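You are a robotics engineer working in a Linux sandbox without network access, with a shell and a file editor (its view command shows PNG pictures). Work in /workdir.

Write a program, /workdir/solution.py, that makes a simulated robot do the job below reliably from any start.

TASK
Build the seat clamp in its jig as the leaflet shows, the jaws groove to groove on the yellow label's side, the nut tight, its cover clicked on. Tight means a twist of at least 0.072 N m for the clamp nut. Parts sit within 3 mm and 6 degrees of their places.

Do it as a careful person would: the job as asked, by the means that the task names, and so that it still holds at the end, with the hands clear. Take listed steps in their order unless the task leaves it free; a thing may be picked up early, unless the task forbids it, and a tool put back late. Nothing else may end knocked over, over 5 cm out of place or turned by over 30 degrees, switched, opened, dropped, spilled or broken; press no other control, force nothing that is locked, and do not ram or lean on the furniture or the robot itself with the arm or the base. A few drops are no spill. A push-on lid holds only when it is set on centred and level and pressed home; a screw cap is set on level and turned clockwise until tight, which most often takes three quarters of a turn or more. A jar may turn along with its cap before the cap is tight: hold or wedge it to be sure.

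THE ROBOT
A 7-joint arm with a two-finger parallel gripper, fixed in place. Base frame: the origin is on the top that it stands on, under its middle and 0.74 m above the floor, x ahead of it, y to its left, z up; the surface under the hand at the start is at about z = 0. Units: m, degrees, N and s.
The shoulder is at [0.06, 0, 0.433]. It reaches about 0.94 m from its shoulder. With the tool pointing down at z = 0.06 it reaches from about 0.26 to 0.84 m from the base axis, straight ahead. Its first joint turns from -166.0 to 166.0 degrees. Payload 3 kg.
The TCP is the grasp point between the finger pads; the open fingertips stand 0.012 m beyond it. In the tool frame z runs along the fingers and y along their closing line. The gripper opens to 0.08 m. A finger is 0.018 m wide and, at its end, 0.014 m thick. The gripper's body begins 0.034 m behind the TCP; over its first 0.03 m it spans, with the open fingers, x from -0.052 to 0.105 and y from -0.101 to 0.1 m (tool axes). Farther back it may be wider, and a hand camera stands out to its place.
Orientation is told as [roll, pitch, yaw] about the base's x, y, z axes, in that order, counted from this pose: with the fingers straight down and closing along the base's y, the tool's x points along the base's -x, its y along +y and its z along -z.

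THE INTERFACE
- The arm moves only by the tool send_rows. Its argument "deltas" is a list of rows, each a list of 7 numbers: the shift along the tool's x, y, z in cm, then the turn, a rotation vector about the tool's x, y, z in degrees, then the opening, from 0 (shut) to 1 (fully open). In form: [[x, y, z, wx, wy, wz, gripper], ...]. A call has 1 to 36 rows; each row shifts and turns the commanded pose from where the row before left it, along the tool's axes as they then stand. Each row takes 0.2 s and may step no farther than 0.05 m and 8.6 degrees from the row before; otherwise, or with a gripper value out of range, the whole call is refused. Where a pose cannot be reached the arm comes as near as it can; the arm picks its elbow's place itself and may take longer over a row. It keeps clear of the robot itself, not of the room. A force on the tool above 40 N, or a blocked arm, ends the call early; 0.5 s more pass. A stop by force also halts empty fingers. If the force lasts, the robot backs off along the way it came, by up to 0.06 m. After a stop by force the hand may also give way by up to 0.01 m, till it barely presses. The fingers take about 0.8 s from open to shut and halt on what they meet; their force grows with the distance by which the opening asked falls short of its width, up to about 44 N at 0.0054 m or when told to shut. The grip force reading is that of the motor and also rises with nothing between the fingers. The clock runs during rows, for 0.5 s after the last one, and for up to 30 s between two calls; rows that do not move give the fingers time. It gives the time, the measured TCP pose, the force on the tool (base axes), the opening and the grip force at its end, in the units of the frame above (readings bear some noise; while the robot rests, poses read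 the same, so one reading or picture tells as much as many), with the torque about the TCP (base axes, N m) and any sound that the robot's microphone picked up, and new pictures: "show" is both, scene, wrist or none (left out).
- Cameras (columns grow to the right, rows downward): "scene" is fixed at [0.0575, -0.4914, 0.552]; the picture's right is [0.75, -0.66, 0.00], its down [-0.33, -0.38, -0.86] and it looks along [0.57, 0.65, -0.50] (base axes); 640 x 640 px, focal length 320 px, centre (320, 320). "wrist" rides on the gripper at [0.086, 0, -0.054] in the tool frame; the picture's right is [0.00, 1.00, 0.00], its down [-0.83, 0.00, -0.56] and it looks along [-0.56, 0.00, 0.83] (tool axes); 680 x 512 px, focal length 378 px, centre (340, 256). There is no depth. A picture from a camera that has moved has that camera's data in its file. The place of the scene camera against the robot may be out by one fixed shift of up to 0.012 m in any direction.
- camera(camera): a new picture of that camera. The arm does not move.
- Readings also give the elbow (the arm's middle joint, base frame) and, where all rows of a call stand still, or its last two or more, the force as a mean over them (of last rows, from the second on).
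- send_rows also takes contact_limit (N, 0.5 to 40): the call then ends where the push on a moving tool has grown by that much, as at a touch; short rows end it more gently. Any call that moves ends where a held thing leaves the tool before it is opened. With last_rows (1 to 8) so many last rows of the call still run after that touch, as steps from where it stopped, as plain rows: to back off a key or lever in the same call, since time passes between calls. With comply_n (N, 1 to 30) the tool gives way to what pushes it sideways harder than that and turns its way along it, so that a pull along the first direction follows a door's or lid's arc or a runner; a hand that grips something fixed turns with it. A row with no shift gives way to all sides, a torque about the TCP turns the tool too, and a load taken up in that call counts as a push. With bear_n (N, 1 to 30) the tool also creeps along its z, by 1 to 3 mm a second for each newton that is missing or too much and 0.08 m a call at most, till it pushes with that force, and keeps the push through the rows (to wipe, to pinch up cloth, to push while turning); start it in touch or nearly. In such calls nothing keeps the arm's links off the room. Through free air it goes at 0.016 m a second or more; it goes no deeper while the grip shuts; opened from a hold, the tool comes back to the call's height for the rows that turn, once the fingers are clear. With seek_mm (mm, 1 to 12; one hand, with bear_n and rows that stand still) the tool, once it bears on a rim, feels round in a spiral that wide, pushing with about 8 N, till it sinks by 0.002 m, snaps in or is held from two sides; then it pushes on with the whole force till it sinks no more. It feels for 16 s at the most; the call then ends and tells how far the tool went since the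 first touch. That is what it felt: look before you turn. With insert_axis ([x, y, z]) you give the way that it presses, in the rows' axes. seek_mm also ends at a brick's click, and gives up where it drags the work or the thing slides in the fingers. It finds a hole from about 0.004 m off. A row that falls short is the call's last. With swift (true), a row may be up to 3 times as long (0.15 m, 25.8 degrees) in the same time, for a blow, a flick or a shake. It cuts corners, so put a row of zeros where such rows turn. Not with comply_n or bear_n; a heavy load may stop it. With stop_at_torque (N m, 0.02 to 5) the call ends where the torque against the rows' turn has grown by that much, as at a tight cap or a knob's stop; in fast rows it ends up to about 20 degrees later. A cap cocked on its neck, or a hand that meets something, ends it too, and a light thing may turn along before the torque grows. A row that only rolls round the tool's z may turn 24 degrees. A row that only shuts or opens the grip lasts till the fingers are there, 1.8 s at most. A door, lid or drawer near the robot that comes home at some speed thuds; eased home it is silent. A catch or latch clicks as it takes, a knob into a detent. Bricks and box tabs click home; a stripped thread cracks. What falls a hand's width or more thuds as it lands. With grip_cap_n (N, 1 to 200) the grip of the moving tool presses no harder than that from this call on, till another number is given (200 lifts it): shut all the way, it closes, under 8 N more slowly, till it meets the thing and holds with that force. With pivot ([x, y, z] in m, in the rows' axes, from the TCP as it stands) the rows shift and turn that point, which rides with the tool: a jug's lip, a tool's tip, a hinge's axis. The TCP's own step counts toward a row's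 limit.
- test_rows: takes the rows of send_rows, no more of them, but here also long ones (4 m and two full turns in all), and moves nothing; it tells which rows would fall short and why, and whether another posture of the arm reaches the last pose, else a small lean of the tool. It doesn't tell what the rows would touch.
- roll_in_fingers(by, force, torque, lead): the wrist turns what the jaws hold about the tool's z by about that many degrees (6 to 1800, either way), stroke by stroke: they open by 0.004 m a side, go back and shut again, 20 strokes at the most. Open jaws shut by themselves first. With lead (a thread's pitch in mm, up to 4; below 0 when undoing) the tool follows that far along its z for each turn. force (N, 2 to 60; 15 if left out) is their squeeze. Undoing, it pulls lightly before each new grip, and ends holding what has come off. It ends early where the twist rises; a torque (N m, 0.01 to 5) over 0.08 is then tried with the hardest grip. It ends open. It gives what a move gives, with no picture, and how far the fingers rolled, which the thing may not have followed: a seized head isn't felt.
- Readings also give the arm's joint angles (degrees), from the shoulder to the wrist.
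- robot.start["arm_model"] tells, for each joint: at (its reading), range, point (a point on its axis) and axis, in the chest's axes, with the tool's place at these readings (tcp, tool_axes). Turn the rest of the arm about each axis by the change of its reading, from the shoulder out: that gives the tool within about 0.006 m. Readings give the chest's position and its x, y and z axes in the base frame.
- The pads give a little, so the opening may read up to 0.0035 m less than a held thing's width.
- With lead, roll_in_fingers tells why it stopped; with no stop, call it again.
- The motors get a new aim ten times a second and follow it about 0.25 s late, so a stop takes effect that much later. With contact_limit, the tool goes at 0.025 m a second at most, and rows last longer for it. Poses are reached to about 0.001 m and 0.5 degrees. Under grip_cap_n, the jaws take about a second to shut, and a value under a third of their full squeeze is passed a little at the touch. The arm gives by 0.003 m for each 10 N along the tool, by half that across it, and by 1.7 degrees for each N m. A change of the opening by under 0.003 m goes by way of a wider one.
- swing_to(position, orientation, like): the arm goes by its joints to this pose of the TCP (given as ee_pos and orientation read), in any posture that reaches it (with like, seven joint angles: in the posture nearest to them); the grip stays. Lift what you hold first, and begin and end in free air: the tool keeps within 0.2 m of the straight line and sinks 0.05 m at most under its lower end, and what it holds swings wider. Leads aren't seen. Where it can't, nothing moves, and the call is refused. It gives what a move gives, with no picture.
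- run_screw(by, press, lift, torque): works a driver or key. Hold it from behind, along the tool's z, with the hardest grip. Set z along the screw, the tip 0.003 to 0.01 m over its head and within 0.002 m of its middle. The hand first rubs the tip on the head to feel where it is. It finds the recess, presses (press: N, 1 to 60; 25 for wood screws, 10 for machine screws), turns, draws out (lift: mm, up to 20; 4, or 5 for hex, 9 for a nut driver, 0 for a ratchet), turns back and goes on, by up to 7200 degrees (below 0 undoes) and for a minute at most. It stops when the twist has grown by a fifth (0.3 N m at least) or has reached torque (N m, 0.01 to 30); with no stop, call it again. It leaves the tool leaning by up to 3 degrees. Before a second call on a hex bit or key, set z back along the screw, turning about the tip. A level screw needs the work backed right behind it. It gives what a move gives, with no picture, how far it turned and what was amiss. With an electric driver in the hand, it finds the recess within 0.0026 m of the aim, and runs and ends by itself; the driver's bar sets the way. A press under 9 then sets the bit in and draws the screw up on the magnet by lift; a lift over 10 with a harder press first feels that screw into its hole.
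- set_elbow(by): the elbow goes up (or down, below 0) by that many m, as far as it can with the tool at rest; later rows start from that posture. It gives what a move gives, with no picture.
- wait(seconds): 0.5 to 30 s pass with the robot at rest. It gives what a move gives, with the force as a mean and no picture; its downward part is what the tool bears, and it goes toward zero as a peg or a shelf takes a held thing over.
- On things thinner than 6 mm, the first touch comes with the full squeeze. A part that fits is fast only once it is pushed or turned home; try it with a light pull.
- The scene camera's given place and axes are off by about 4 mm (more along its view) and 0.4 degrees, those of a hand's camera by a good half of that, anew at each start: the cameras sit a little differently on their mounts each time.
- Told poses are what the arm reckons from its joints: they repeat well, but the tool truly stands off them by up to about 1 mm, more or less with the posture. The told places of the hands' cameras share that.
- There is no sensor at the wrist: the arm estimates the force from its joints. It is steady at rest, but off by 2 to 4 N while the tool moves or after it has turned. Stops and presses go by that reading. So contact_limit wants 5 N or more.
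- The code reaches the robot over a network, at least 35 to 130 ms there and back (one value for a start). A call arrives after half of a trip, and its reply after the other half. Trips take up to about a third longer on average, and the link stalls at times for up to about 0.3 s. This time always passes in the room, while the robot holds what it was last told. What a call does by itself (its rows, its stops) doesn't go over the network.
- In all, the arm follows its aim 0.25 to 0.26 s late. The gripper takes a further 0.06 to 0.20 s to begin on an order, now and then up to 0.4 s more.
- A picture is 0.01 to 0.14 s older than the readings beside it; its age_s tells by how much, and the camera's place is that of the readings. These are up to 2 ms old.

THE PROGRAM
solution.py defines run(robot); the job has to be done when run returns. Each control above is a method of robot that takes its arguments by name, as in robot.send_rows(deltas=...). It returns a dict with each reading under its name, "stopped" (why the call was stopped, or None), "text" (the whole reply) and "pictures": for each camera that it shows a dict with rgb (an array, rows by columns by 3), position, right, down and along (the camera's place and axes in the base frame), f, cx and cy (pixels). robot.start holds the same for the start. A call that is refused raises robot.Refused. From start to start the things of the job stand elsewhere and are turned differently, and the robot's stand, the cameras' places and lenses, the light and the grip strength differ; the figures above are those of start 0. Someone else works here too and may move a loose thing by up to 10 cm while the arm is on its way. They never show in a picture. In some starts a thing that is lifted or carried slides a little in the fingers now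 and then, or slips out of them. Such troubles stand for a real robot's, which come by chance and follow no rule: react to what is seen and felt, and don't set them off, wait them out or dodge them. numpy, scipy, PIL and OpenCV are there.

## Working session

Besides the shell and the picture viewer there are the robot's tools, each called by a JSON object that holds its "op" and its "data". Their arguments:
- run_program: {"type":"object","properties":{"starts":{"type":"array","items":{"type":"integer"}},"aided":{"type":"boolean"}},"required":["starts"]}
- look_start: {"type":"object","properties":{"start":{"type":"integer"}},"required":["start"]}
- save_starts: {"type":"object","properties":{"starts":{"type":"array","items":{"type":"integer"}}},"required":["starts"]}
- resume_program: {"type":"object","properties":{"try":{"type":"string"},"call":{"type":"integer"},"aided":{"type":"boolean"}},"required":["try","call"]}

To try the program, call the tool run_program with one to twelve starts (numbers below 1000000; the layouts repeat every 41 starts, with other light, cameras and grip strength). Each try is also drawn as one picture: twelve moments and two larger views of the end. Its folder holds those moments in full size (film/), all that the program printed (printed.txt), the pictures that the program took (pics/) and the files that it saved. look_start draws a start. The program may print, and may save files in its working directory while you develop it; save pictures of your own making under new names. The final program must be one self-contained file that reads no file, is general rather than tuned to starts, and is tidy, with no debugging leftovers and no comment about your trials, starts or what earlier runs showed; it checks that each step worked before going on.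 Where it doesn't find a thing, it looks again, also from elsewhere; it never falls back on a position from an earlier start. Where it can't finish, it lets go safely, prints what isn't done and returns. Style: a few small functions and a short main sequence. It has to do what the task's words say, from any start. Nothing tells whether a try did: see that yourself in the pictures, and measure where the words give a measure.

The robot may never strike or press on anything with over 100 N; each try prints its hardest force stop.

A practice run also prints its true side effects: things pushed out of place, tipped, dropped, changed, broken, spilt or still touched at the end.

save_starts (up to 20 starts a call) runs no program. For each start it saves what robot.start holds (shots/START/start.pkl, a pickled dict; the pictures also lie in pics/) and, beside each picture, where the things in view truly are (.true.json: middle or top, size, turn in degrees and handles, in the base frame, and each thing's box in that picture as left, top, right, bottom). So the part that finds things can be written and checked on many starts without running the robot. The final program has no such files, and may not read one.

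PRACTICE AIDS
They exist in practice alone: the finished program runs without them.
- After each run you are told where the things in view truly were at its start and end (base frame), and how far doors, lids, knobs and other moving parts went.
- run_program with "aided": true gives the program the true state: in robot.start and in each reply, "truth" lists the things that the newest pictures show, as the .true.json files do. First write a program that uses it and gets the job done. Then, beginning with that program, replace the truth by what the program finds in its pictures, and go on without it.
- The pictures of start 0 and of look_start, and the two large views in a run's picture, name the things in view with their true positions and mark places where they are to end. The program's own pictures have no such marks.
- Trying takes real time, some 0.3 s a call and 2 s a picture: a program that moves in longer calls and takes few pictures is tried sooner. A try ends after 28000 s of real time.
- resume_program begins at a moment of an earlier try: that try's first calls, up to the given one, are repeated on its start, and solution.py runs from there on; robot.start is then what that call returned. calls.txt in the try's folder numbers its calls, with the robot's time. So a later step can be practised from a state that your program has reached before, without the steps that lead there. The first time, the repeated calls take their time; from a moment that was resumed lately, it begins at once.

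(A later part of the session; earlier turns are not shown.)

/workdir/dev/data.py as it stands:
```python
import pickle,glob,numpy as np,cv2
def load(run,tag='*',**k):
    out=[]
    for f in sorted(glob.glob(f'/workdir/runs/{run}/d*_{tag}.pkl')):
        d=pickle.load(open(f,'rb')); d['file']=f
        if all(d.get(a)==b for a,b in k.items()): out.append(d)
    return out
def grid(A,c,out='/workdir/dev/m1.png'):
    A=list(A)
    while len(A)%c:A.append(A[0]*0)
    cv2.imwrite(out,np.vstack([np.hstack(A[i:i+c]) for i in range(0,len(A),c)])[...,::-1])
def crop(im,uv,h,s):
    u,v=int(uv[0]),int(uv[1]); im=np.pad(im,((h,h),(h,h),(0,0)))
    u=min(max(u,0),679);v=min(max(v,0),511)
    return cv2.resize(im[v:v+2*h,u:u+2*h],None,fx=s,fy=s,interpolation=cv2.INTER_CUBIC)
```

```bash
cd /workdir/dev; cat src/70_work.py; cat hook.py; cat lib.py
```

```text
# ---------------------------------------------------------------- choosing a grasp

REGRASP = 6  # cost of setting a part down on its way
TRIES = 14  # moves for one part
NUT_TORQUE, THREAD_PITCH = 0.12, 1.25


def grasp_costs(bench, relief, grasps, pose):
    """What each grasp costs with the part at this pose."""
    tools, costs = pose @ grasps.pose, np.full(len(grasps), np.inf)
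    usable = (tools[:, 2, 2] < -0.4) & (abs(tools[:, 2, 1]) < 0.55)
    askew, tools, grasps = abs(tools[usable, 2, 1]), levelled(tools[usable]), grasps[usable]
    off_label = 0.25 * (1 + tools[:, :3, 0] @ bench.jig[:3, 1])
    costs[usable] = 5 * askew + off_label + strain(tools) + relief.crowding(tools, grasps.width, grasps.opening)
    return costs


def leeway(part):
    """From how far above its seat a part may be let go, because the bolt or the pocket guides it from there."""
    return 4 if part.entry == JIG_TOP else max(0, BOLT_TIP - 3 - part.kind.heights(part.seat)[1])


def plan(bench, part):
    """The grasp and the end pose for a part's next move, and whether that is its seat or a stop to regrasp it."""
    kind, relief, grasps = part.kind, bench.relief(part), part.kind.grasps
    seats = [bench.jig @ part.seat @ same for same in kind.alike]
    stops = [bench.free_spot(part) @ turn("z", yaw) @ shift(z=1.5) @ rest for rest in kind.rests[:3] for yaw in range(0, 360, 45)]
    ends = [shift(z=leeway(part)) @ seat for seat in seats] + stops
    putting = np.array([grasp_costs(bench, relief, grasps, end) for end in ends])
    putting[:len(seats), ~grasps.for_fitting] = np.inf
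    picking = grasp_costs(bench, relief, grasps, part.pose) + grasps.cost
    for failed in part.failed_grips:
        picking += 1.5 * similar(part.pose @ grasps.pose, failed)
    onward = np.r_[np.zeros(len(seats)), np.full(len(stops), np.inf)]
    for _ in range(3):
        once_held = (putting + onward[:, None]).min(0) + grasps.cost
        onward[len(seats):] = REGRASP + (putting[len(seats):] + once_held).min(1)
    for _ in range(60):
        total = picking + putting + onward[:, None]
        end, choice = np.unravel_index(total.argmin(), total.shape)
        if np.isinf(total[end, choice]):
            break
        grasp = grasps[choice]
        first, second = levelled(part.pose @ grasp.pose), levelled(ends[end] @ grasp.pose)
        if bench.arm.reaches(first, second):
            return grasp, (seats + stops)[end], end < len(seats)
        (putting[end] if bench.arm.reaches(first) else picking)[similar(grasps.pose, grasp.pose)] = np.inf
    raise Trouble("no grasp reaches it")


def similar(poses, pose):
    return (length((poses - pose)[:, :3, 3]) < 15) & (abs(poses - pose)[:, :3, :3].max((1, 2)) < 0.15)


# ---------------------------------------------------------------- moving the parts

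def close_on(arm, tool, grasp):
    """Lowers the open fingers round a part and shuts them."""
    arm.settle(shift(z=30) @ tool)
    if arm.lower(tool) > 3.5:
        raise Trouble("the fingers met something")
    arm.grip(0)
    if not 0.7 * grasp.width < arm.width < grasp.width + 5:
        raise Trouble("the fingers missed it")


def pick(bench, part, grasp):
    """Lifts a part, and gives the tool's pose in the part's frame."""
    arm = bench.arm
    arm.grip(grasp.opening)
    arm.travel(shift(z=30) @ levelled(part.pose @ grasp.pose))
    score, part.pose = refine(part.kind.solid, [arm.look()], part.pose, (0.6, 0.6, 0.3, 1, 1, 2))
    if score < 0.18:
        raise Trouble("it has moved")
    tool = levelled(part.pose @ grasp.pose)
    part.failed_grips.append(tool)
    close_on(arm, tool, grasp)
    part.failed_grips.pop()
    hold = grasp.pose @ shift(*difference(tool, arm.tool)[:3] * (1, 0, 1))
    part.pose = None
    arm.move(shift(z=15) @ arm.aim, step=5)
    return hold


def check_hold(bench, part, hold):
    """One look over the jig tells how the part sits in the fingers, and just where the jig is from here."""
    view = bench.arm.look()
    if bench.arm.width < 1:
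        raise Trouble("it slipped out of the fingers")
    score, jig = refine(JigMarks, [view], bench.jig, (0.5, 0.5, 0.02, 0.01, 0.01, 0.3))
    if score > SEEN:
        bench.jig = jig
    return fit_held(part.kind.solid, view, bench.arm.tool, hold)


def insert(bench, part, grasp, hold, seat):
    """Threads a held part onto the bolt, or the bolt into its pocket, as far as the hand can go, and lets go."""
    arm, seat = bench.arm, inv(bench.jig) @ seat
    above = shift(z=part.entry + 6 - part.kind.heights(seat)[0])
    arm.travel(at_least(above @ bench.jig @ seat @ hold, LADEN_HEIGHT))
    for offset in (0, 0, 1.2, -1.2, 2.4, -2.4):
        hold = check_hold(bench, part, hold)
        arm.move(above @ bench.jig @ seat @ hold, step=10)
        hold = check_hold(bench, part, hold)
        tool = bench.jig @ seat @ hold
        tool = shift(*offset * np.cross(tool[:3, 1], (0, 0, 1))) @ tool
        raises = np.arange(0, leeway(part) + 2, 0.5)
        free = np.isfinite(bench.relief(part).crowding(np.array([shift(z=up - 1.5) @ tool for up in raises]),
                                                       grasp.width, grasp.opening))
        if not free.any():
            raise Trouble("it sits too badly in the fingers")
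        depth = raises[free][0] or -2.5
        arm.settle(above @ tool)
        arm.heard = ""
        if depth + arm.lower(shift(z=depth) @ tool, TOUCH * (2 if part.snaps else 1)) < leeway(part) + 1.8 or "snap" in arm.heard:
            arm.grip(grasp.opening)
            part.pose = bench.jig @ seat
            return
        arm.move(shift(z=10) @ above @ tool, step=8)
    raise Trouble("it doesn't go on")


def set_down(bench, part, hold, end, opening):
    """Lowers a held part to the table and lets go."""
    arm, tool = bench.arm, levelled(end @ hold)
    arm.travel(shift(z=30) @ tool)
    arm.lower(shift(z=-2) @ tool)
    arm.grip(opening)
    part.pose = shift(z=-1.5) @ end


def recover(bench, part):
    """Frees the hand after trouble: what it still holds is put on the table, and the arm rises."""
    arm = bench.arm
    try:
        if part.pose is None and arm.opening == 0 and arm.width > 1:
            spot = bench.free_spot(part)[:3, 3]
            arm.travel(tool_pose(spot + (0, 0, 90), yaw_of(bench.jig) + 90, np.clip(pitch_of(arm.aim), -30, 45)))
            arm.lower(shift(z=-76) @ arm.aim)
    except Trouble as trouble:
        print(f"{part.name}: not set down gently: {trouble}")
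    if arm.opening == 0:
        arm.grip(min(arm.width + 10, OPEN))
    arm.rise()


def install(bench, part):
    """Brings a part to its seat from wherever it lies, and goes on till the camera shows it there."""
    for _ in range(TRIES):
        try:
            bench.arm.rise()
            bench.find(part)
            if bench.seated(part):
                return
            grasp, end, is_seat = plan(bench, part)
            hold = pick(bench, part, grasp)
            if is_seat:
                insert(bench, part, grasp, hold, end)
            else:
                set_down(bench, part, hold, end, grasp.opening)
        except Trouble as trouble:
            print(f"{part.name}: {trouble}; trying again")
            recover(bench, part)
    raise Trouble(f"the {part.name} would not go into its place")


def tighten(bench, nut):
    """Screws the nut down till it is tight on the washer."""
    arm = bench.arm
    for _ in range(8):
        install(bench, nut)
        tools = np.array([tool_pose(nut.middle + (0, 0, 10.3), yaw_of(nut.pose) + yaw) for yaw in range(30, 390, 60)])
        tool = tools[abs(wrist_of(tools)).argmin()]
        arm.grip(26)
        arm.travel(at_least(tool, EMPTY_HEIGHT))
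        arm.settle(shift(z=12) @ tool)
        arm.lower(tool)
        tight = arm.screw(1800, NUT_TORQUE, THREAD_PITCH)
        arm.grip(30)
        arm.rise()
        if tight:
            bench.find(nut)
            if bench.seated(nut) and bench.misfit(nut)[2] < 1.5 - nut.travel:
                return
    raise Trouble("the nut would not tighten")


def run(robot):
    arm, parts = Arm(robot), clamp_parts()
    bench, left = Bench(arm, parts), list(parts)
    try:
        bench.find_jig()
        bench.calibrate()
        bench.take_stock()
        for part in parts:
            if part.travel:
                tighten(bench, part)
            else:
                install(bench, part)
            left.remove(part)
    except (Trouble, Missing, robot.Refused) as trouble:
        print(f"Not done: {', '.join(part.name for part in left)} ({trouble})")
    arm.move(at_least(arm.aim, 200))


# ================================================================ dev hook
import pickle, time, builtins
np.set_printoptions(precision=1, suppress=True, linewidth=200)
_log = open("log.txt", "w"); _S = {"n": 0, "truth": [], "t0": time.time()}
def log(*a):
    arm = _S.get("arm"); builtins.print(f"[{arm.state['t'] if arm else 0:.0f}s {time.time()-_S['t0']:.0f}r v{_S['n']}]", *a, file=_log, flush=True)
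def print(*a):
    log("PRINT", *a)
    if str(a[0]).startswith("Not"): builtins.print(*a)
_TN = {"bolt": "square bolt", "band": "post band", "nut": "clamp nut", "cover": "nut cover"}
def truth_of(part, near):
    n = _TN.get(part.name, part.name[6:]); c = [t for t in _S["truth"] if t["name"] == n]
    return min(c, key=lambda t: length(np.array(t["centre"]) * 1000 - near)) if c else None
def terr(part, pose):
    m = apply(pose, part.kind.solid.middle)[0]; t = truth_of(part, m)
    if not t: return ""
    return f"ERR {(m - np.array(t['centre']) * 1000) @ _S['bench'].jig[:3, :3]} tilt {np.degrees(np.arccos(pose[2, 2].clip(-1, 1))):.0f}/{t['tilt']} tyaw {wrapped(t['yaw'] - yaw_of(_S['bench'].jig)):.0f}"
def wrap(owner, name, after):
    f = owner[name] if isinstance(owner, dict) else getattr(owner, name)
    def g(*a, **k):
        r = f(*a, **k); after(r, *a, **k); return r
    owner.__setitem__(name, g) if isinstance(owner, dict) else setattr(owner, name, g)
def _look(v, arm):
    _S["n"] += 1; _S["truth"] = arm.state.get("truth", []); b = _S["bench"]; v.n = _S["n"]
    pic = dict(arm.state["pictures"]["wrist"]); pic["rgb"] = None
    pickle.dump(dict(pic=pic, png=cv2.imencode(".png", v.rgb)[1], tool=arm.tool, mount=arm.mount, jig=b.jig, truth=_S["truth"], width=arm.width,
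                     poses=[p.pose for p in b.parts]), open(f"v{_S['n']:03d}.pkl", "wb"))
def J(p): return inv(_S["bench"].jig) @ p
def tl(p): return f"{J(p)[:3, 3]} yaw {yaw_of(J(p)):.0f} pitch {pitch_of(p):.0f}"
G = globals()
wrap(Arm, "look", _look)
wrap(Bench, "__init__", lambda r, b, arm, parts: _S.update(bench=b, arm=arm))
wrap(Bench, "calibrate", lambda r, b: log("cal", b.arm.mount[:3, 3], b.jig[:3, 3], round(yaw_of(b.jig), 2)))
wrap(Bench, "accept", lambda r, b, part, fits, least: log("accept" if r else "reject", part.name, [round(float(f[0]), 2) for f in ranked(fits)[:4]],
     *((J(part.pose)[:3, 3], "misfit", b.misfit(part)[2:], terr(part, part.pose)) if r else ())))
wrap(Bench, "survey", lambda r, b, places: log("survey", len(places)))
wrap(G, "plan", lambda r, b, part: log("plan", part.name, "w", r[0].width, r[0].opening, "cost", r[0].cost, tl(part.pose @ r[0].pose), "->", tl(r[1] @ r[0].pose), r[2]))
wrap(G, "pick", lambda r, b, part, g: log("picked", round(b.arm.width, 1), b.arm.state["grip_force"], difference(g.pose, r)[:3]))
wrap(G, "check_hold", lambda r, b, part, hold: log("hold", (inv(r) - inv(hold))[:3, 3], -difference(hold, r)[3:], terr(part, b.arm.tool @ inv(r)), "jig", b.jig[:2, 3]))
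wrap(Arm, "lower", lambda r, arm, pose, *a: log("lower", round(r, 1), "err", (arm.tool - pose)[:2, 3], "z", round(arm.tool[2, 3], 1), (arm.state["stopped"] or "")[30:60], arm.state.get("heard", "")))
wrap(Arm, "reaches", lambda r, arm, *e: r or log("unreachable", *[tl(p) for p in e]))
wrap(Arm, "screw", lambda r, arm, *a: log("screw", r, arm.state["stopped"], arm.state.get("fingers rolled"), arm.state.get("heard"), round(arm.tool[2, 3], 1), arm.state["joint angles"]))
def _end(r, robot):
    b = _S["bench"]; log("END")
    for t in _S["truth"]:
        log("   ", t["name"], apply(inv(b.jig), np.array(t["centre"]) * 1000)[0], round(wrapped(t.get("yaw", 0) - yaw_of(b.jig))), t.get("tilt"))
wrap(G, "run", _end)
import glob,sys,pickle,time
sys.path.insert(0,'/workdir/dev')
for f in sorted(glob.glob('/workdir/dev/src/*.py')): exec(compile(open(f).read(),f,'exec'))
inverse=inv
from data import load,grid,crop
np.set_printoptions(precision=2,suppress=True,linewidth=200)
def T(R,p):
    M=np.eye(4); M[:3,:3]=R; M[:3,3]=np.array(p)*1000; return M
def told(pic): return T(np.array([pic['right'],pic['down'],pic['along']]).T,pic['position'])
def tool_of(d): return T(d['R'],d['p'])
def draw(view,solid,pose,h=60,s=3,more=()):
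    c=view.pixels(apply(pose,[getattr(solid,'middle',(0,0,34))]))[0]; c=np.clip(c.astype(int),0,[679,511])
    im=crop((255*(view.rgb/255.)**0.7).astype('u1'),c,h,s).copy()
    for (so,po),col in zip([(solid,pose),*more],[(0,255,0),(255,0,255),(255,255,0)]):
        pts,ac=view.outline(so,po,0.6)
        for u in (view.pixels(apply(po,pts))-c+h+0.5)*s-0.5:
            u=np.round(u).astype(int)
            if 0<=u[0]<im.shape[1] and 0<=u[1]<im.shape[0]: im[u[1],u[0]]=col
    return im[::-1,::-1]
CAL=pickle.load(open('/workdir/dev/cal.pkl','rb'))
BJ=black_jaw_shape;SJ=silver_jaw_shape
SH=dict(bolt=bolt_shape,w1=washer_shape,b1=BJ,s1=SJ,band=band_shape,s2=SJ,b2=BJ,w2=washer_shape,nut=nut_shape,cover=cover_shape)
FL=turn('y',180)
HOME=dict(bolt=shift(-150,100,49),w1=shift(-120,-70,25),b1=shift(-190,-70,27.7),s1=shift(-190,10,28)@FL,s2=shift(190,10,28),b2=shift(190,-70,27.7)@FL,w2=shift(120,-70,25),nut=shift(120,10,28))
HOME.update(b1=shift(-190,-70,27.9),b2=shift(190,-70,27.9)@FL,s1=shift(-190,10,28.4)@FL,s2=shift(190,10,28.4),w1=shift(-120,-70,25.4),w2=shift(120,-70,25.4),nut=shift(120,10,28.4))
def true_thing(d,name=None,p=None):
    c=[t for t in d['truth'] if t['name']==(name or d['name'])]
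    return min(c,key=lambda t:np.linalg.norm(t['centre']-(d['p'] if p is None else p))) if c else None
```

View /workdir/start0/pics/000_wrist.png

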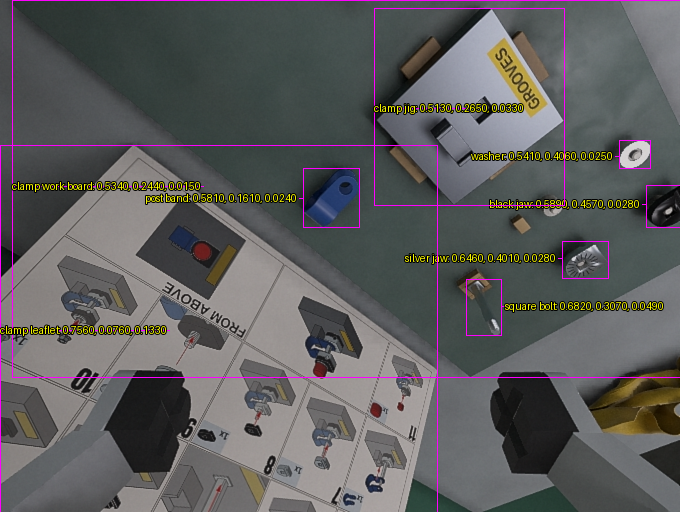

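{"op": "run_program", "data": {"starts": [0,1], "aided": true}}

```text
start 0: the program ran to its end; ended at 784 s after 423 calls; force stops 0; side effects: none; picture: runs/017_start0/film.png
truly, at the start (base frame, m): square bolt middle [0.682, 0.307, 0.049], turned -135.0 degrees; washer middle [0.541, 0.406, 0.025], turned -135.0 degrees; black jaw middle [0.589, 0.457, 0.028], turned -135.0 degrees; silver jaw middle [0.646, 0.401, 0.028], turned 45.0 degrees; post band middle [0.581, 0.161, 0.024], turned -133.0 degrees; silver jaw middle [0.377, 0.132, 0.028], turned -135.0 degrees; black jaw middle [0.32, 0.189, 0.028], turned 45.0 degrees; nut cover middle [0.277, 0.227, 0.007], turned 36.0 degrees; clamp jig middle [0.513, 0.265, 0.033], turned -135.0 degrees; clamp work board middle [0.534, 0.244, 0.015], turned -135.0 degrees; clamp leaflet middle [0.756, 0.076, 0.133], turned -134.0 degrees
truly, at the end (base frame, m): black jaw middle [0.504, 0.273, 0.04], turned -138.0 degrees; silver jaw middle [0.504, 0.274, 0.047], turned 43.0 degrees; post band middle [0.517, 0.261, 0.061], turned -135.0 degrees; silver jaw middle [0.504, 0.273, 0.075], turned -136.0 degrees; black jaw middle [0.504, 0.273, 0.083], turned 44.0 degrees; washer middle [0.506, 0.271, 0.087], turned -153.0 degrees; nut cover middle [0.506, 0.272, 0.097], turned -136.0 degrees; clamp jig middle [0.513, 0.265, 0.033], turned -135.0 degrees; clamp work board middle [0.534, 0.244, 0.015], turned -135.0 degrees; clamp leaflet middle [0.756, 0.076, 0.133], turned -134.0 degrees

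start 1: the program ran to its end; ended at 758 s after 417 calls; force stops 0; side effects: none; picture: runs/017_start1/film.png
truly, at the start (base frame, m): square bolt middle [0.202, -0.647, 0.049], turned 135.0 degrees; washer middle [0.301, -0.506, 0.025], turned 135.0 degrees; black jaw middle [0.351, -0.554, 0.028], turned 135.0 degrees; silver jaw middle [0.295, -0.61, 0.028], turned -45.0 degrees; post band middle [0.135, -0.683, 0.024], turned -112.0 degrees; silver jaw middle [0.026, -0.342, 0.028], turned 135.0 degrees; black jaw middle [0.083, -0.285, 0.028], turned -45.0 degrees; washer middle [0.131, -0.336, 0.025], turned 135.0 degrees; clamp nut middle [0.074, -0.392, 0.028], turned 135.0 degrees; nut cover middle [0.112, -0.576, 0.019], turned 6.0 degrees; clamp jig middle [0.159, -0.477, 0.033], turned 135.0 degrees; clamp work board middle [0.138, -0.499, 0.015], turned 135.0 degrees
truly, at the end (base frame, m): black jaw middle [0.167, -0.469, 0.04], turned 132.0 degrees; silver jaw middle [0.167, -0.469, 0.047], turned -48.0 degrees; post band middle [0.155, -0.482, 0.061], turned 137.0 degrees; silver jaw middle [0.167, -0.469, 0.075], turned 135.0 degrees; black jaw middle [0.167, -0.469, 0.083], turned -46.0 degrees; nut cover middle [0.166, -0.47, 0.097], turned 16.0 degrees; clamp jig middle [0.159, -0.477, 0.033], turned 135.0 degrees; clamp work board middle [0.138, -0.499, 0.015], turned 135.0 degrees; clamp leaflet middle [-0.082, -0.666, 0.133], turned 134.0 degrees
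```

```bash
cd /workdir; cat runs/017_start0/log.txt; cat runs/017_start0/printed.txt; ls runs/017_start0 | head -20
```

```text
[22s 25r v5] cal [ 83.   -0.6 -51.4] [505.  271.9  -0. ] -135.25
[32s 36r v8] survey 3
[39s 51r v10] accept band [0.61, 0.61, 0.55, 0.55] [ 25.2 116.2  23.2] misfit [-38.2   5.1   0.1   1.5] ERR [ 0.6 -0.4  0.5] tilt 5/5 tyaw 2
[53s 66r v12] accept cover [0.59, 0.59, 0.53, 0.53] [ 193.8 -128.8    6.6] misfit [-90.1   0.    0.   -0. ] ERR [ 0.3 -0.1 -0.3] tilt 0/0 tyaw 171
[65s 80r v14] reject bolt [0.33]
[65s 85r v14] accept bolt [0.39, 0.34, 0.09, 0.09] [-150.4   99.3   48.7] misfit [-12.5  -0.1   0.6   1.2] ERR [ 0.1 -0.4 -0.3] tilt 1/0 tyaw 0
[65s 91r v14] plan bolt w 8.0 23.0 cost 0.0 [-150.2   99.3   65.7] yaw 91 pitch 0 -> [ 0.  -0.  78.2] yaw 90 pitch 0 True
[82s 102r v15] lower 0.1 err [ 0.4 -0.4] z 65.8  
[85s 107r v15] picked 7.4 43.8 [-0.5  0.   0. ]
[89s 118r v16] hold [ 0.1 -0.1 -0. ] [-0.3 -0.4 -0.1] ERR [ 0.6 -0.2  0.1] tilt 1/0 tyaw -1 jig [505.2 271.8]
[94s 129r v17] hold [ 0.1  0.  -0. ] [ 0.  -0.1 -0.1] ERR [ 0.5 -0.1  0.5] tilt 0/1 tyaw -1 jig [505.1 271.8]
[100s 140r v17] lower 2.4 err [0.5 0.1] z 78.0  the tool changed by as much a 
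[109s 151r v19] reject bolt [0.38]
[109s 157r v19] accept bolt [0.44, 0.37, 0.1, 0.09] [-0.6  0.1 60.9] misfit [-0.3 -0.1  0.3  0.3] ERR [ 0.1 -0.3 -0.1] tilt 0/0 tyaw 0
[122s 169r v21] accept lower washer [0.64] [-119.8  -70.5   24.9] misfit [-10.5  -0.7  -0.3  -0. ] ERR [ 0.2 -0.5 -0.1] tilt 1/0 tyaw 0
[122s 171r v21] plan lower washer w 22.0 37.0 cost 0.0 [-119.8  -70.5   27.9] yaw 89 pitch 1 -> [-0.   0.  38.4] yaw 90 pitch 0 True
[135s 183r v22] lower 0.6 err [1.3 0.2] z 28.7  
[138s 187r v22] picked 21.1 44.4 [-0.8  0.  -0.5]
[141s 193r v23] hold [-0.1 -0.2 -0.2] [ 0.6 -0.2 -0. ] ERR [ 0.7  0.2 -0.3] tilt 0/1 tyaw 1 jig [505.1 272.1]
[144s 198r v24] hold [ 0. -0. -0.] [ 0.4 -0.1  0. ] ERR [ 0.5  1.2 -0. ] tilt 1/1 tyaw 1 jig [505.  271.8]
[150s 207r v24] lower 0.3 err [0.4 0.6] z 68.5  
[158s 218r v26] reject lower washer [0.33]
[158s 219r v26] accept lower washer [0.39, 0.36, 0.35, 0.34] [-0.1  0.5 36.2] misfit [ 0.8 -0.2  0.   0. ] ERR [ 0.7 -0.1  0.2] tilt 0/0 tyaw 0
[166s 228r v28] accept lower black jaw [0.49] [-189.7  -70.6   28. ] misfit [-11.9  -1.3   0.    0.6] ERR [ 0.4 -0.3  0. ] tilt 1/0 tyaw 0
[166s 229r v28] plan lower black jaw w 30.0 45.0 cost 0.0 [-189.6  -73.5   31.1] yaw 91 pitch 1 -> [ 0.  -3.  42.9] yaw 90 pitch 0 True
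[179s 240r v29] lower 0.9 err [0.3 0.2] z 32.0  
[181s 244r v29] picked 28.9 44.0 [-0.2  0.  -0.6]
[186s 252r v30] hold [-0.1 -0.2 -0.1] [-0.1 -0.7  0.4] ERR [ 0.3 -0.   0.3] tilt 1/1 tyaw -1 jig [505.2 271.9]
[189s 258r v31] hold [-0.1  0.  -0. ] [-0.  -0.3  0.2] ERR [ 0.8 -0.5  1.3] tilt 0/1 tyaw 0 jig [505.  271.8]
[196s 266r v31] lower 0.6 err [-0.  0.] z 69.0  
[204s 278r v33] accept lower black jaw [0.43] [-0.1 -0.  40.2] misfit [ 0.3 -1.   0.1  0.3] ERR [ 0.  -0.3  0.2] tilt 1/0 tyaw 0
[212s 288r v35] reject lower silver jaw [0.36]
[212s 303r v35] accept lower silver jaw [0.42, 0.36, 0.35, 0.32] [-190.3    9.4   27.9] misfit [19.5 -0.3 -0.2  0.2] ERR [ 0.8 -0.1 -0.1] tilt 180/180 tyaw -180
[212s 316r v35] plan lower silver jaw w 30.0 45.0 cost 0.0 [-190.3    6.4   30.9] yaw 90 pitch -0 -> [ 0.  -3.  50.4] yaw 90 pitch 0 True
[238s 329r v36] lower 0.3 err [-0.1  0.1] z 31.2  
[241s 335r v36] picked 29.1 44.4 [ 0.1  0.  -0.4]
[245s 345r v37] hold [-0.3  0.1 -0.1] [-0.2  0.1 -0.1] ERR [0.6 0.6 0.1] tilt 180/179 tyaw -180 jig [505.  271.9]
[248s 352r v38] hold [-0.2 -0.1  0.1] [-0.  -0.2 -0. ] ERR [0.7 0.5 0.1] tilt 179/179 tyaw -180 jig [505.2 271.7]
[255s 363r v38] lower 0.4 err [-0.1 -0.3] z 68.6  
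[264s 376r v40] reject lower silver jaw [0.39]
[264s 393r v40] accept lower silver jaw [0.45, 0.4, 0.33, 0.27] [ 0.  -0.6 48.2] misfit [-0.8 -0.1 -0.6 -0.2] ERR [ 0.8 -0.   1.2] tilt 179/180 tyaw -180
[287s 416r v42] accept band [0.61] [ 25.1 115.8  23.3] misfit [-38.1   5.2   0.2   1.6] ERR [ 0.6 -0.5  0.7] tilt 5/5 tyaw 2
[287s 417r v42] plan band w 22.0 37.0 cost 0.0 [ 24.6 135.5  38.2] yaw 92 pitch -5 -> [ 0.  21.  74.4] yaw 90 pitch 0 True
[296s 425r v43] lower 0.5 err [0.6 0.6] z 38.8  
[298s 432r v43] picked 21.5 43.7 [-0.1  0.  -0.5]
[302s 443r v44] hold [-0.  -0.3  0.3] [-0.   0.3 -0. ] ERR [ 0.6 -0.3  0.4] tilt 0/0 tyaw 0 jig [505. 272.]
[306s 452r v45] hold [-0.1  0.   0.1] [-0.1 -0.  -0.2] ERR [0.4 0.3 0.1] tilt 0/0 tyaw 0 jig [505.  272.2]
[314s 470r v45] lower 3.0 err [ 0.5 -0.3] z 75.8 n the tool changed by as much  
[322s 483r v47] accept band [0.43] [-0.3  0.  61.7] misfit [ 0.3 -0.1 -0.   0.3] ERR [ 0.3 -0.6  0.7] tilt 0/0 tyaw 0
[330s 492r v49] accept upper silver jaw [0.45] [190.1  10.9  28.3] misfit [-47.1   0.6  -1.    0.1] ERR [ 0.6 -0.4  0.3] tilt 1/0 tyaw 0
[330s 494r v49] plan upper silver jaw w 30.0 45.0 cost 0.0 [190.1   7.8  31.3] yaw 90 pitch -1 -> [-0.  -3.  78.4] yaw 90 pitch 0 True
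[342s 506r v50] lower 0.1 err [0.5 0.7] z 31.4  
[345s 512r v50] picked 29.1 44.4 [ 0.1  0.  -0.1]
[350s 522r v51] hold [-1.8 -0.3  0.8] [-0.3 -0.7  0.6] ERR [ 0.1  1.4 -0.5] tilt 1/1 tyaw -1 jig [505.1 272. ]
[353s 529r v52] hold [-0.1 -0.   0. ] [-0.1 -0.2  0.1] ERR [ 0.7  1.8 -0.3] tilt 1/1 tyaw 0 jig [505.2 271.9]
[358s 538r v52] lower 28.5 err [0.  0.5] z 105.4  the tool changed by as much a 
[360s 544r v53] hold [-0.1  0.   0. ] [ 0.1 -0.  -0. ] ERR [ 0.8  1.4 -1. ] tilt 0/2 tyaw 0 jig [505.  271.7]
[362s 550r v54] hold [-0.1 -0.  -0. ] [ 0.  -0.1 -0. ] ERR [ 0.7  1.7 -0.6] tilt 0/2 tyaw 0 jig [505.2 271.7]
[369s 565r v54] lower 2.2 err [0.2 0.3] z 79.2 n the tool changed by as much  
[378s 577r v56] reject upper silver jaw [0.42]
[378s 595r v56] accept upper silver jaw [0.48, 0.42, 0.35, 0.19] [-0.6 -0.8 75.7] misfit [ 0.3  0.8 -0.4 -0.1] ERR [ 0.2 -0.1  0.6] tilt 1/0 tyaw 0
[402s 615r v58] accept upper black jaw [0.48] [190.4 -69.4  28.3] misfit [54.6  0.7 -0.2  0.5] ERR [0.7 0.5 0.4] tilt 179/180 tyaw -180
[402s 616r v58] plan upper black jaw w 30.0 45.0 cost 0.0 [190.4 -72.3  31.4] yaw 90 pitch 1 -> [-0.  -3.  85.9] yaw 90 pitch 0 True
[415s 627r v59] lower -0.0 err [0.8 0.6] z 31.3  
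[418s 634r v59] picked 28.9 44.4 [-0.2  0.  -0.1]
[423s 644r v60] hold [-0.1 -0.  -0.2] [-0.  -0.4  0.1] ERR [0.6 0.4 0.2] tilt 180/179 tyaw -180 jig [504.9 271.9]
[426s 649r v61] hold [-0. -0. -0.] [ 0.  -0.1  0. ] ERR [ 0.6 -0.3  1. ] tilt 180/179 tyaw -180 jig [504.9 271.7]
[431s 659r v61] lower 1.0 err [-0.1 -0.4] z 93.8  
[440s 668r v63] reject upper black jaw [0.41]
[440s 681r v63] accept upper black jaw [0.47, 0.41, 0.23, 0.2] [-0.5 -1.2 83.5] misfit [-0.6 -1.8 -0.6  1. ] ERR [ 1.1 -0.1  0.4] tilt 178/179 tyaw -180
[458s 697r v65] accept upper washer [0.64] [120.6 -69.3  25.7] misfit [-61.7  -0.5  -0.6   0. ] ERR [1.  0.3 0.7] tilt 1/0 tyaw 0
[458s 700r v65] plan upper washer w 22.0 37.0 cost 1.0 [120.4 -69.2  36.7] yaw 121 pitch 1 -> [ 0.   0.  98.4] yaw 90 pitch 0 True
[471s 711r v66] lower -0.4 err [-0.3  0. ] z 36.3  
[473s 718r v66] picked 20.1 43.9 [ 0.2 -0.   0.3]
[477s 728r v67] hold [-0.7 -0.1 -0.9] [-0.   0.2  0. ] ERR [ 0.2 -1.5  1.3] tilt 0/1 tyaw -18 jig [505.  271.9]
[480s 734r v68] hold [-0.1 -0.   0. ] [-0.1  0.1  0. ] ERR [ 0.6 -1.4  1.3] tilt 0/1 tyaw -18 jig [505.1 271.8]
[485s 742r v68] lower 0.4 err [-0.  -0.2] z 100.6  
[493s 754r v70] accept upper washer [0.5] [-0.   1.2 87.9] misfit [0.5 0.5 0.3 0. ] ERR [0.  0.  0.9] tilt 1/1 tyaw -18
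[500s 763r v72] accept nut [0.52] [120.2  10.4  29. ] misfit [-71.    0.    1.5   0. ] ERR [ 0.8 -0.4  1. ] tilt 1/0 tyaw 0
[500s 765r v72] plan nut w 13.0 28.0 cost 0.0 [120.5  10.4  39.3] yaw 150 pitch -1 -> [ -0.   -0.  110.3] yaw 90 pitch 0 True
[511s 777r v73] lower -0.3 err [-0.1 -0.1] z 39.0  
[514s 783r v73] picked 12.0 43.7 [-0.1 -0.  -0.8]
[518s 791r v74] hold [-0.  -0.1  0.1] [-0.   0.2 -0. ] ERR [ 0.5 -0.2  0.5] tilt 0/1 tyaw -60 jig [505.1 272. ]
[520s 795r v75] hold [-0.1 -0.   0.1] [-0.1  0.2 -0. ] ERR [ 0.9 -0.1  0.8] tilt 0/1 tyaw -60 jig [505.2 271.8]
[525s 805r v75] lower 3.0 err [-0.1  0.1] z 111.8  the tool changed by as much a 
[533s 817r v77] accept nut [0.52] [ -0.2  -0.2 100.4] misfit [ 0.4  0.6  0.4 -0. ] ERR [1.2 0.1 0.4] tilt 1/0 tyaw -60
[540s 822r v77] lower -0.2 err [0.1 0.1] z 110.5  
[602s 1003r v77] screw False None 1080.0 None 107.5 [54.6, 35.0, -19.3, 128.1, 32.3, 21.8, 115.9]
[620s 1022r v79] accept nut [0.5] [-0.  -0.5 96.3] misfit [-3.7 -0.5 -0.6 -0. ] ERR [ 0.7 -1.   0.3] tilt 1/0 tyaw -62
[627s 1028r v79] lower -0.1 err [-0.7 -0.4] z 106.5  
[688s 1243r v79] screw False None 1080.0 None 104.7 [55.9, 35.7, -20.1, 128.0, 35.2, 21.3, 114.9]
[706s 1259r v81] accept nut [0.48] [-0.1 -0.4 92.8] misfit [-7.2 -0.9 -0.5 -0. ] ERR [ 0.6 -0.8  0.8] tilt 1/0 tyaw -63
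[714s 1266r v81] lower 0.4 err [0.3 0.2] z 103.5  
[727s 1294r v81] screw True the twist at the wrist rose to the torque asked for 12.0 None 103.3 [29.1, 33.1, 1.8, 129.7, -3.8, 17.1, -16.6]
[736s 1303r v83] reject nut [0.41]
[736s 1306r v83] accept nut [0.47, 0.41, 0.12, 0.11] [ 0.  -0.1 92.7] misfit [-7.3  0.4  0.3  0. ] ERR [ 0.7 -0.5  0.7] tilt 0/0 tyaw -82
[745s 1316r v85] accept cover [0.57] [ 194.1 -129.2    6.5] misfit [-90.2   0.5  -0.2  -0. ] ERR [ 0.5 -0.2 -0.4] tilt 0/0 tyaw 171
[745s 1318r v85] plan cover w 23.4 38.4 cost 0.4 [ 194.  -129.2   13.5] yaw -98 pitch 0 -> [  0.    0.  103.7] yaw 90 pitch 0 True
[757s 1327r v86] lower 0.2 err [0.1 0.9] z 13.8  
[759s 1330r v86] picked 22.4 44.9 [-0.6  0.  -0.2]
[767s 1345r v87] hold [-0.2 -0.1 -0.5] [-0.  -0.1 -0. ] ERR [ 0.5  0.8 -0.3] tilt 0/1 tyaw -1 jig [505.2 271.8]
[770s 1351r v88] hold [-0.  -0.   0.1] [ 0.1  0.2 -0. ] ERR [ 0.9  0.  -0.2] tilt 0/0 tyaw -2 jig [505.1 272. ]
[774s 1360r v88] lower 2.6 err [ 0.5 -0.1] z 103.6  snap
[783s 1373r v90] accept cover [0.59] [ 0.1 -0.3 97.2] misfit [ 0.5 -0.2  0.3  0. ] ERR [ 0.8 -0.8  0.2] tilt 0/0 tyaw -1
[784s 1375r v90] END
[784s 1375r v90]     square bolt [-0.6  0.6 61. ] -3 0
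[784s 1375r v90]     black jaw [ 0.1 -1.5 40. ] -3 0
[784s 1375r v90]     silver jaw [-0.6 -2.3 47. ] 178 180
[784s 1375r v90]     post band [-0.7 16.1 61. ] 0 0
[784s 1375r v90]     silver jaw [ 0.1 -1.6 75. ] -1 0
[784s 1375r v90]     black jaw [ 0.1 -1.6 83. ] 179 180
[784s 1375r v90]     washer [ 0.1  1.3 87. ] -18 0
[784s 1375r v90]     nut cover [-0.6  0.6 97. ] -1 0
[784s 1375r v90]     clamp jig [-0.7 10.5 33. ] 0 0
[784s 1375r v90]     clamp work board [-0.8 40.2 15. ] 0 0
[784s 1375r v90]     clamp leaflet [-40.4 315.7 133.1] 1 0
calls.txt
film
film.png
log.txt
pics
printed.txt
solution.py
v001.pkl
v002.pkl
v003.pkl
v004.pkl
v005.pkl
v006.pkl
v007.pkl
v008.pkl
v009.pkl
v010.pkl
v011.pkl
v012.pkl
v013.pkl
```

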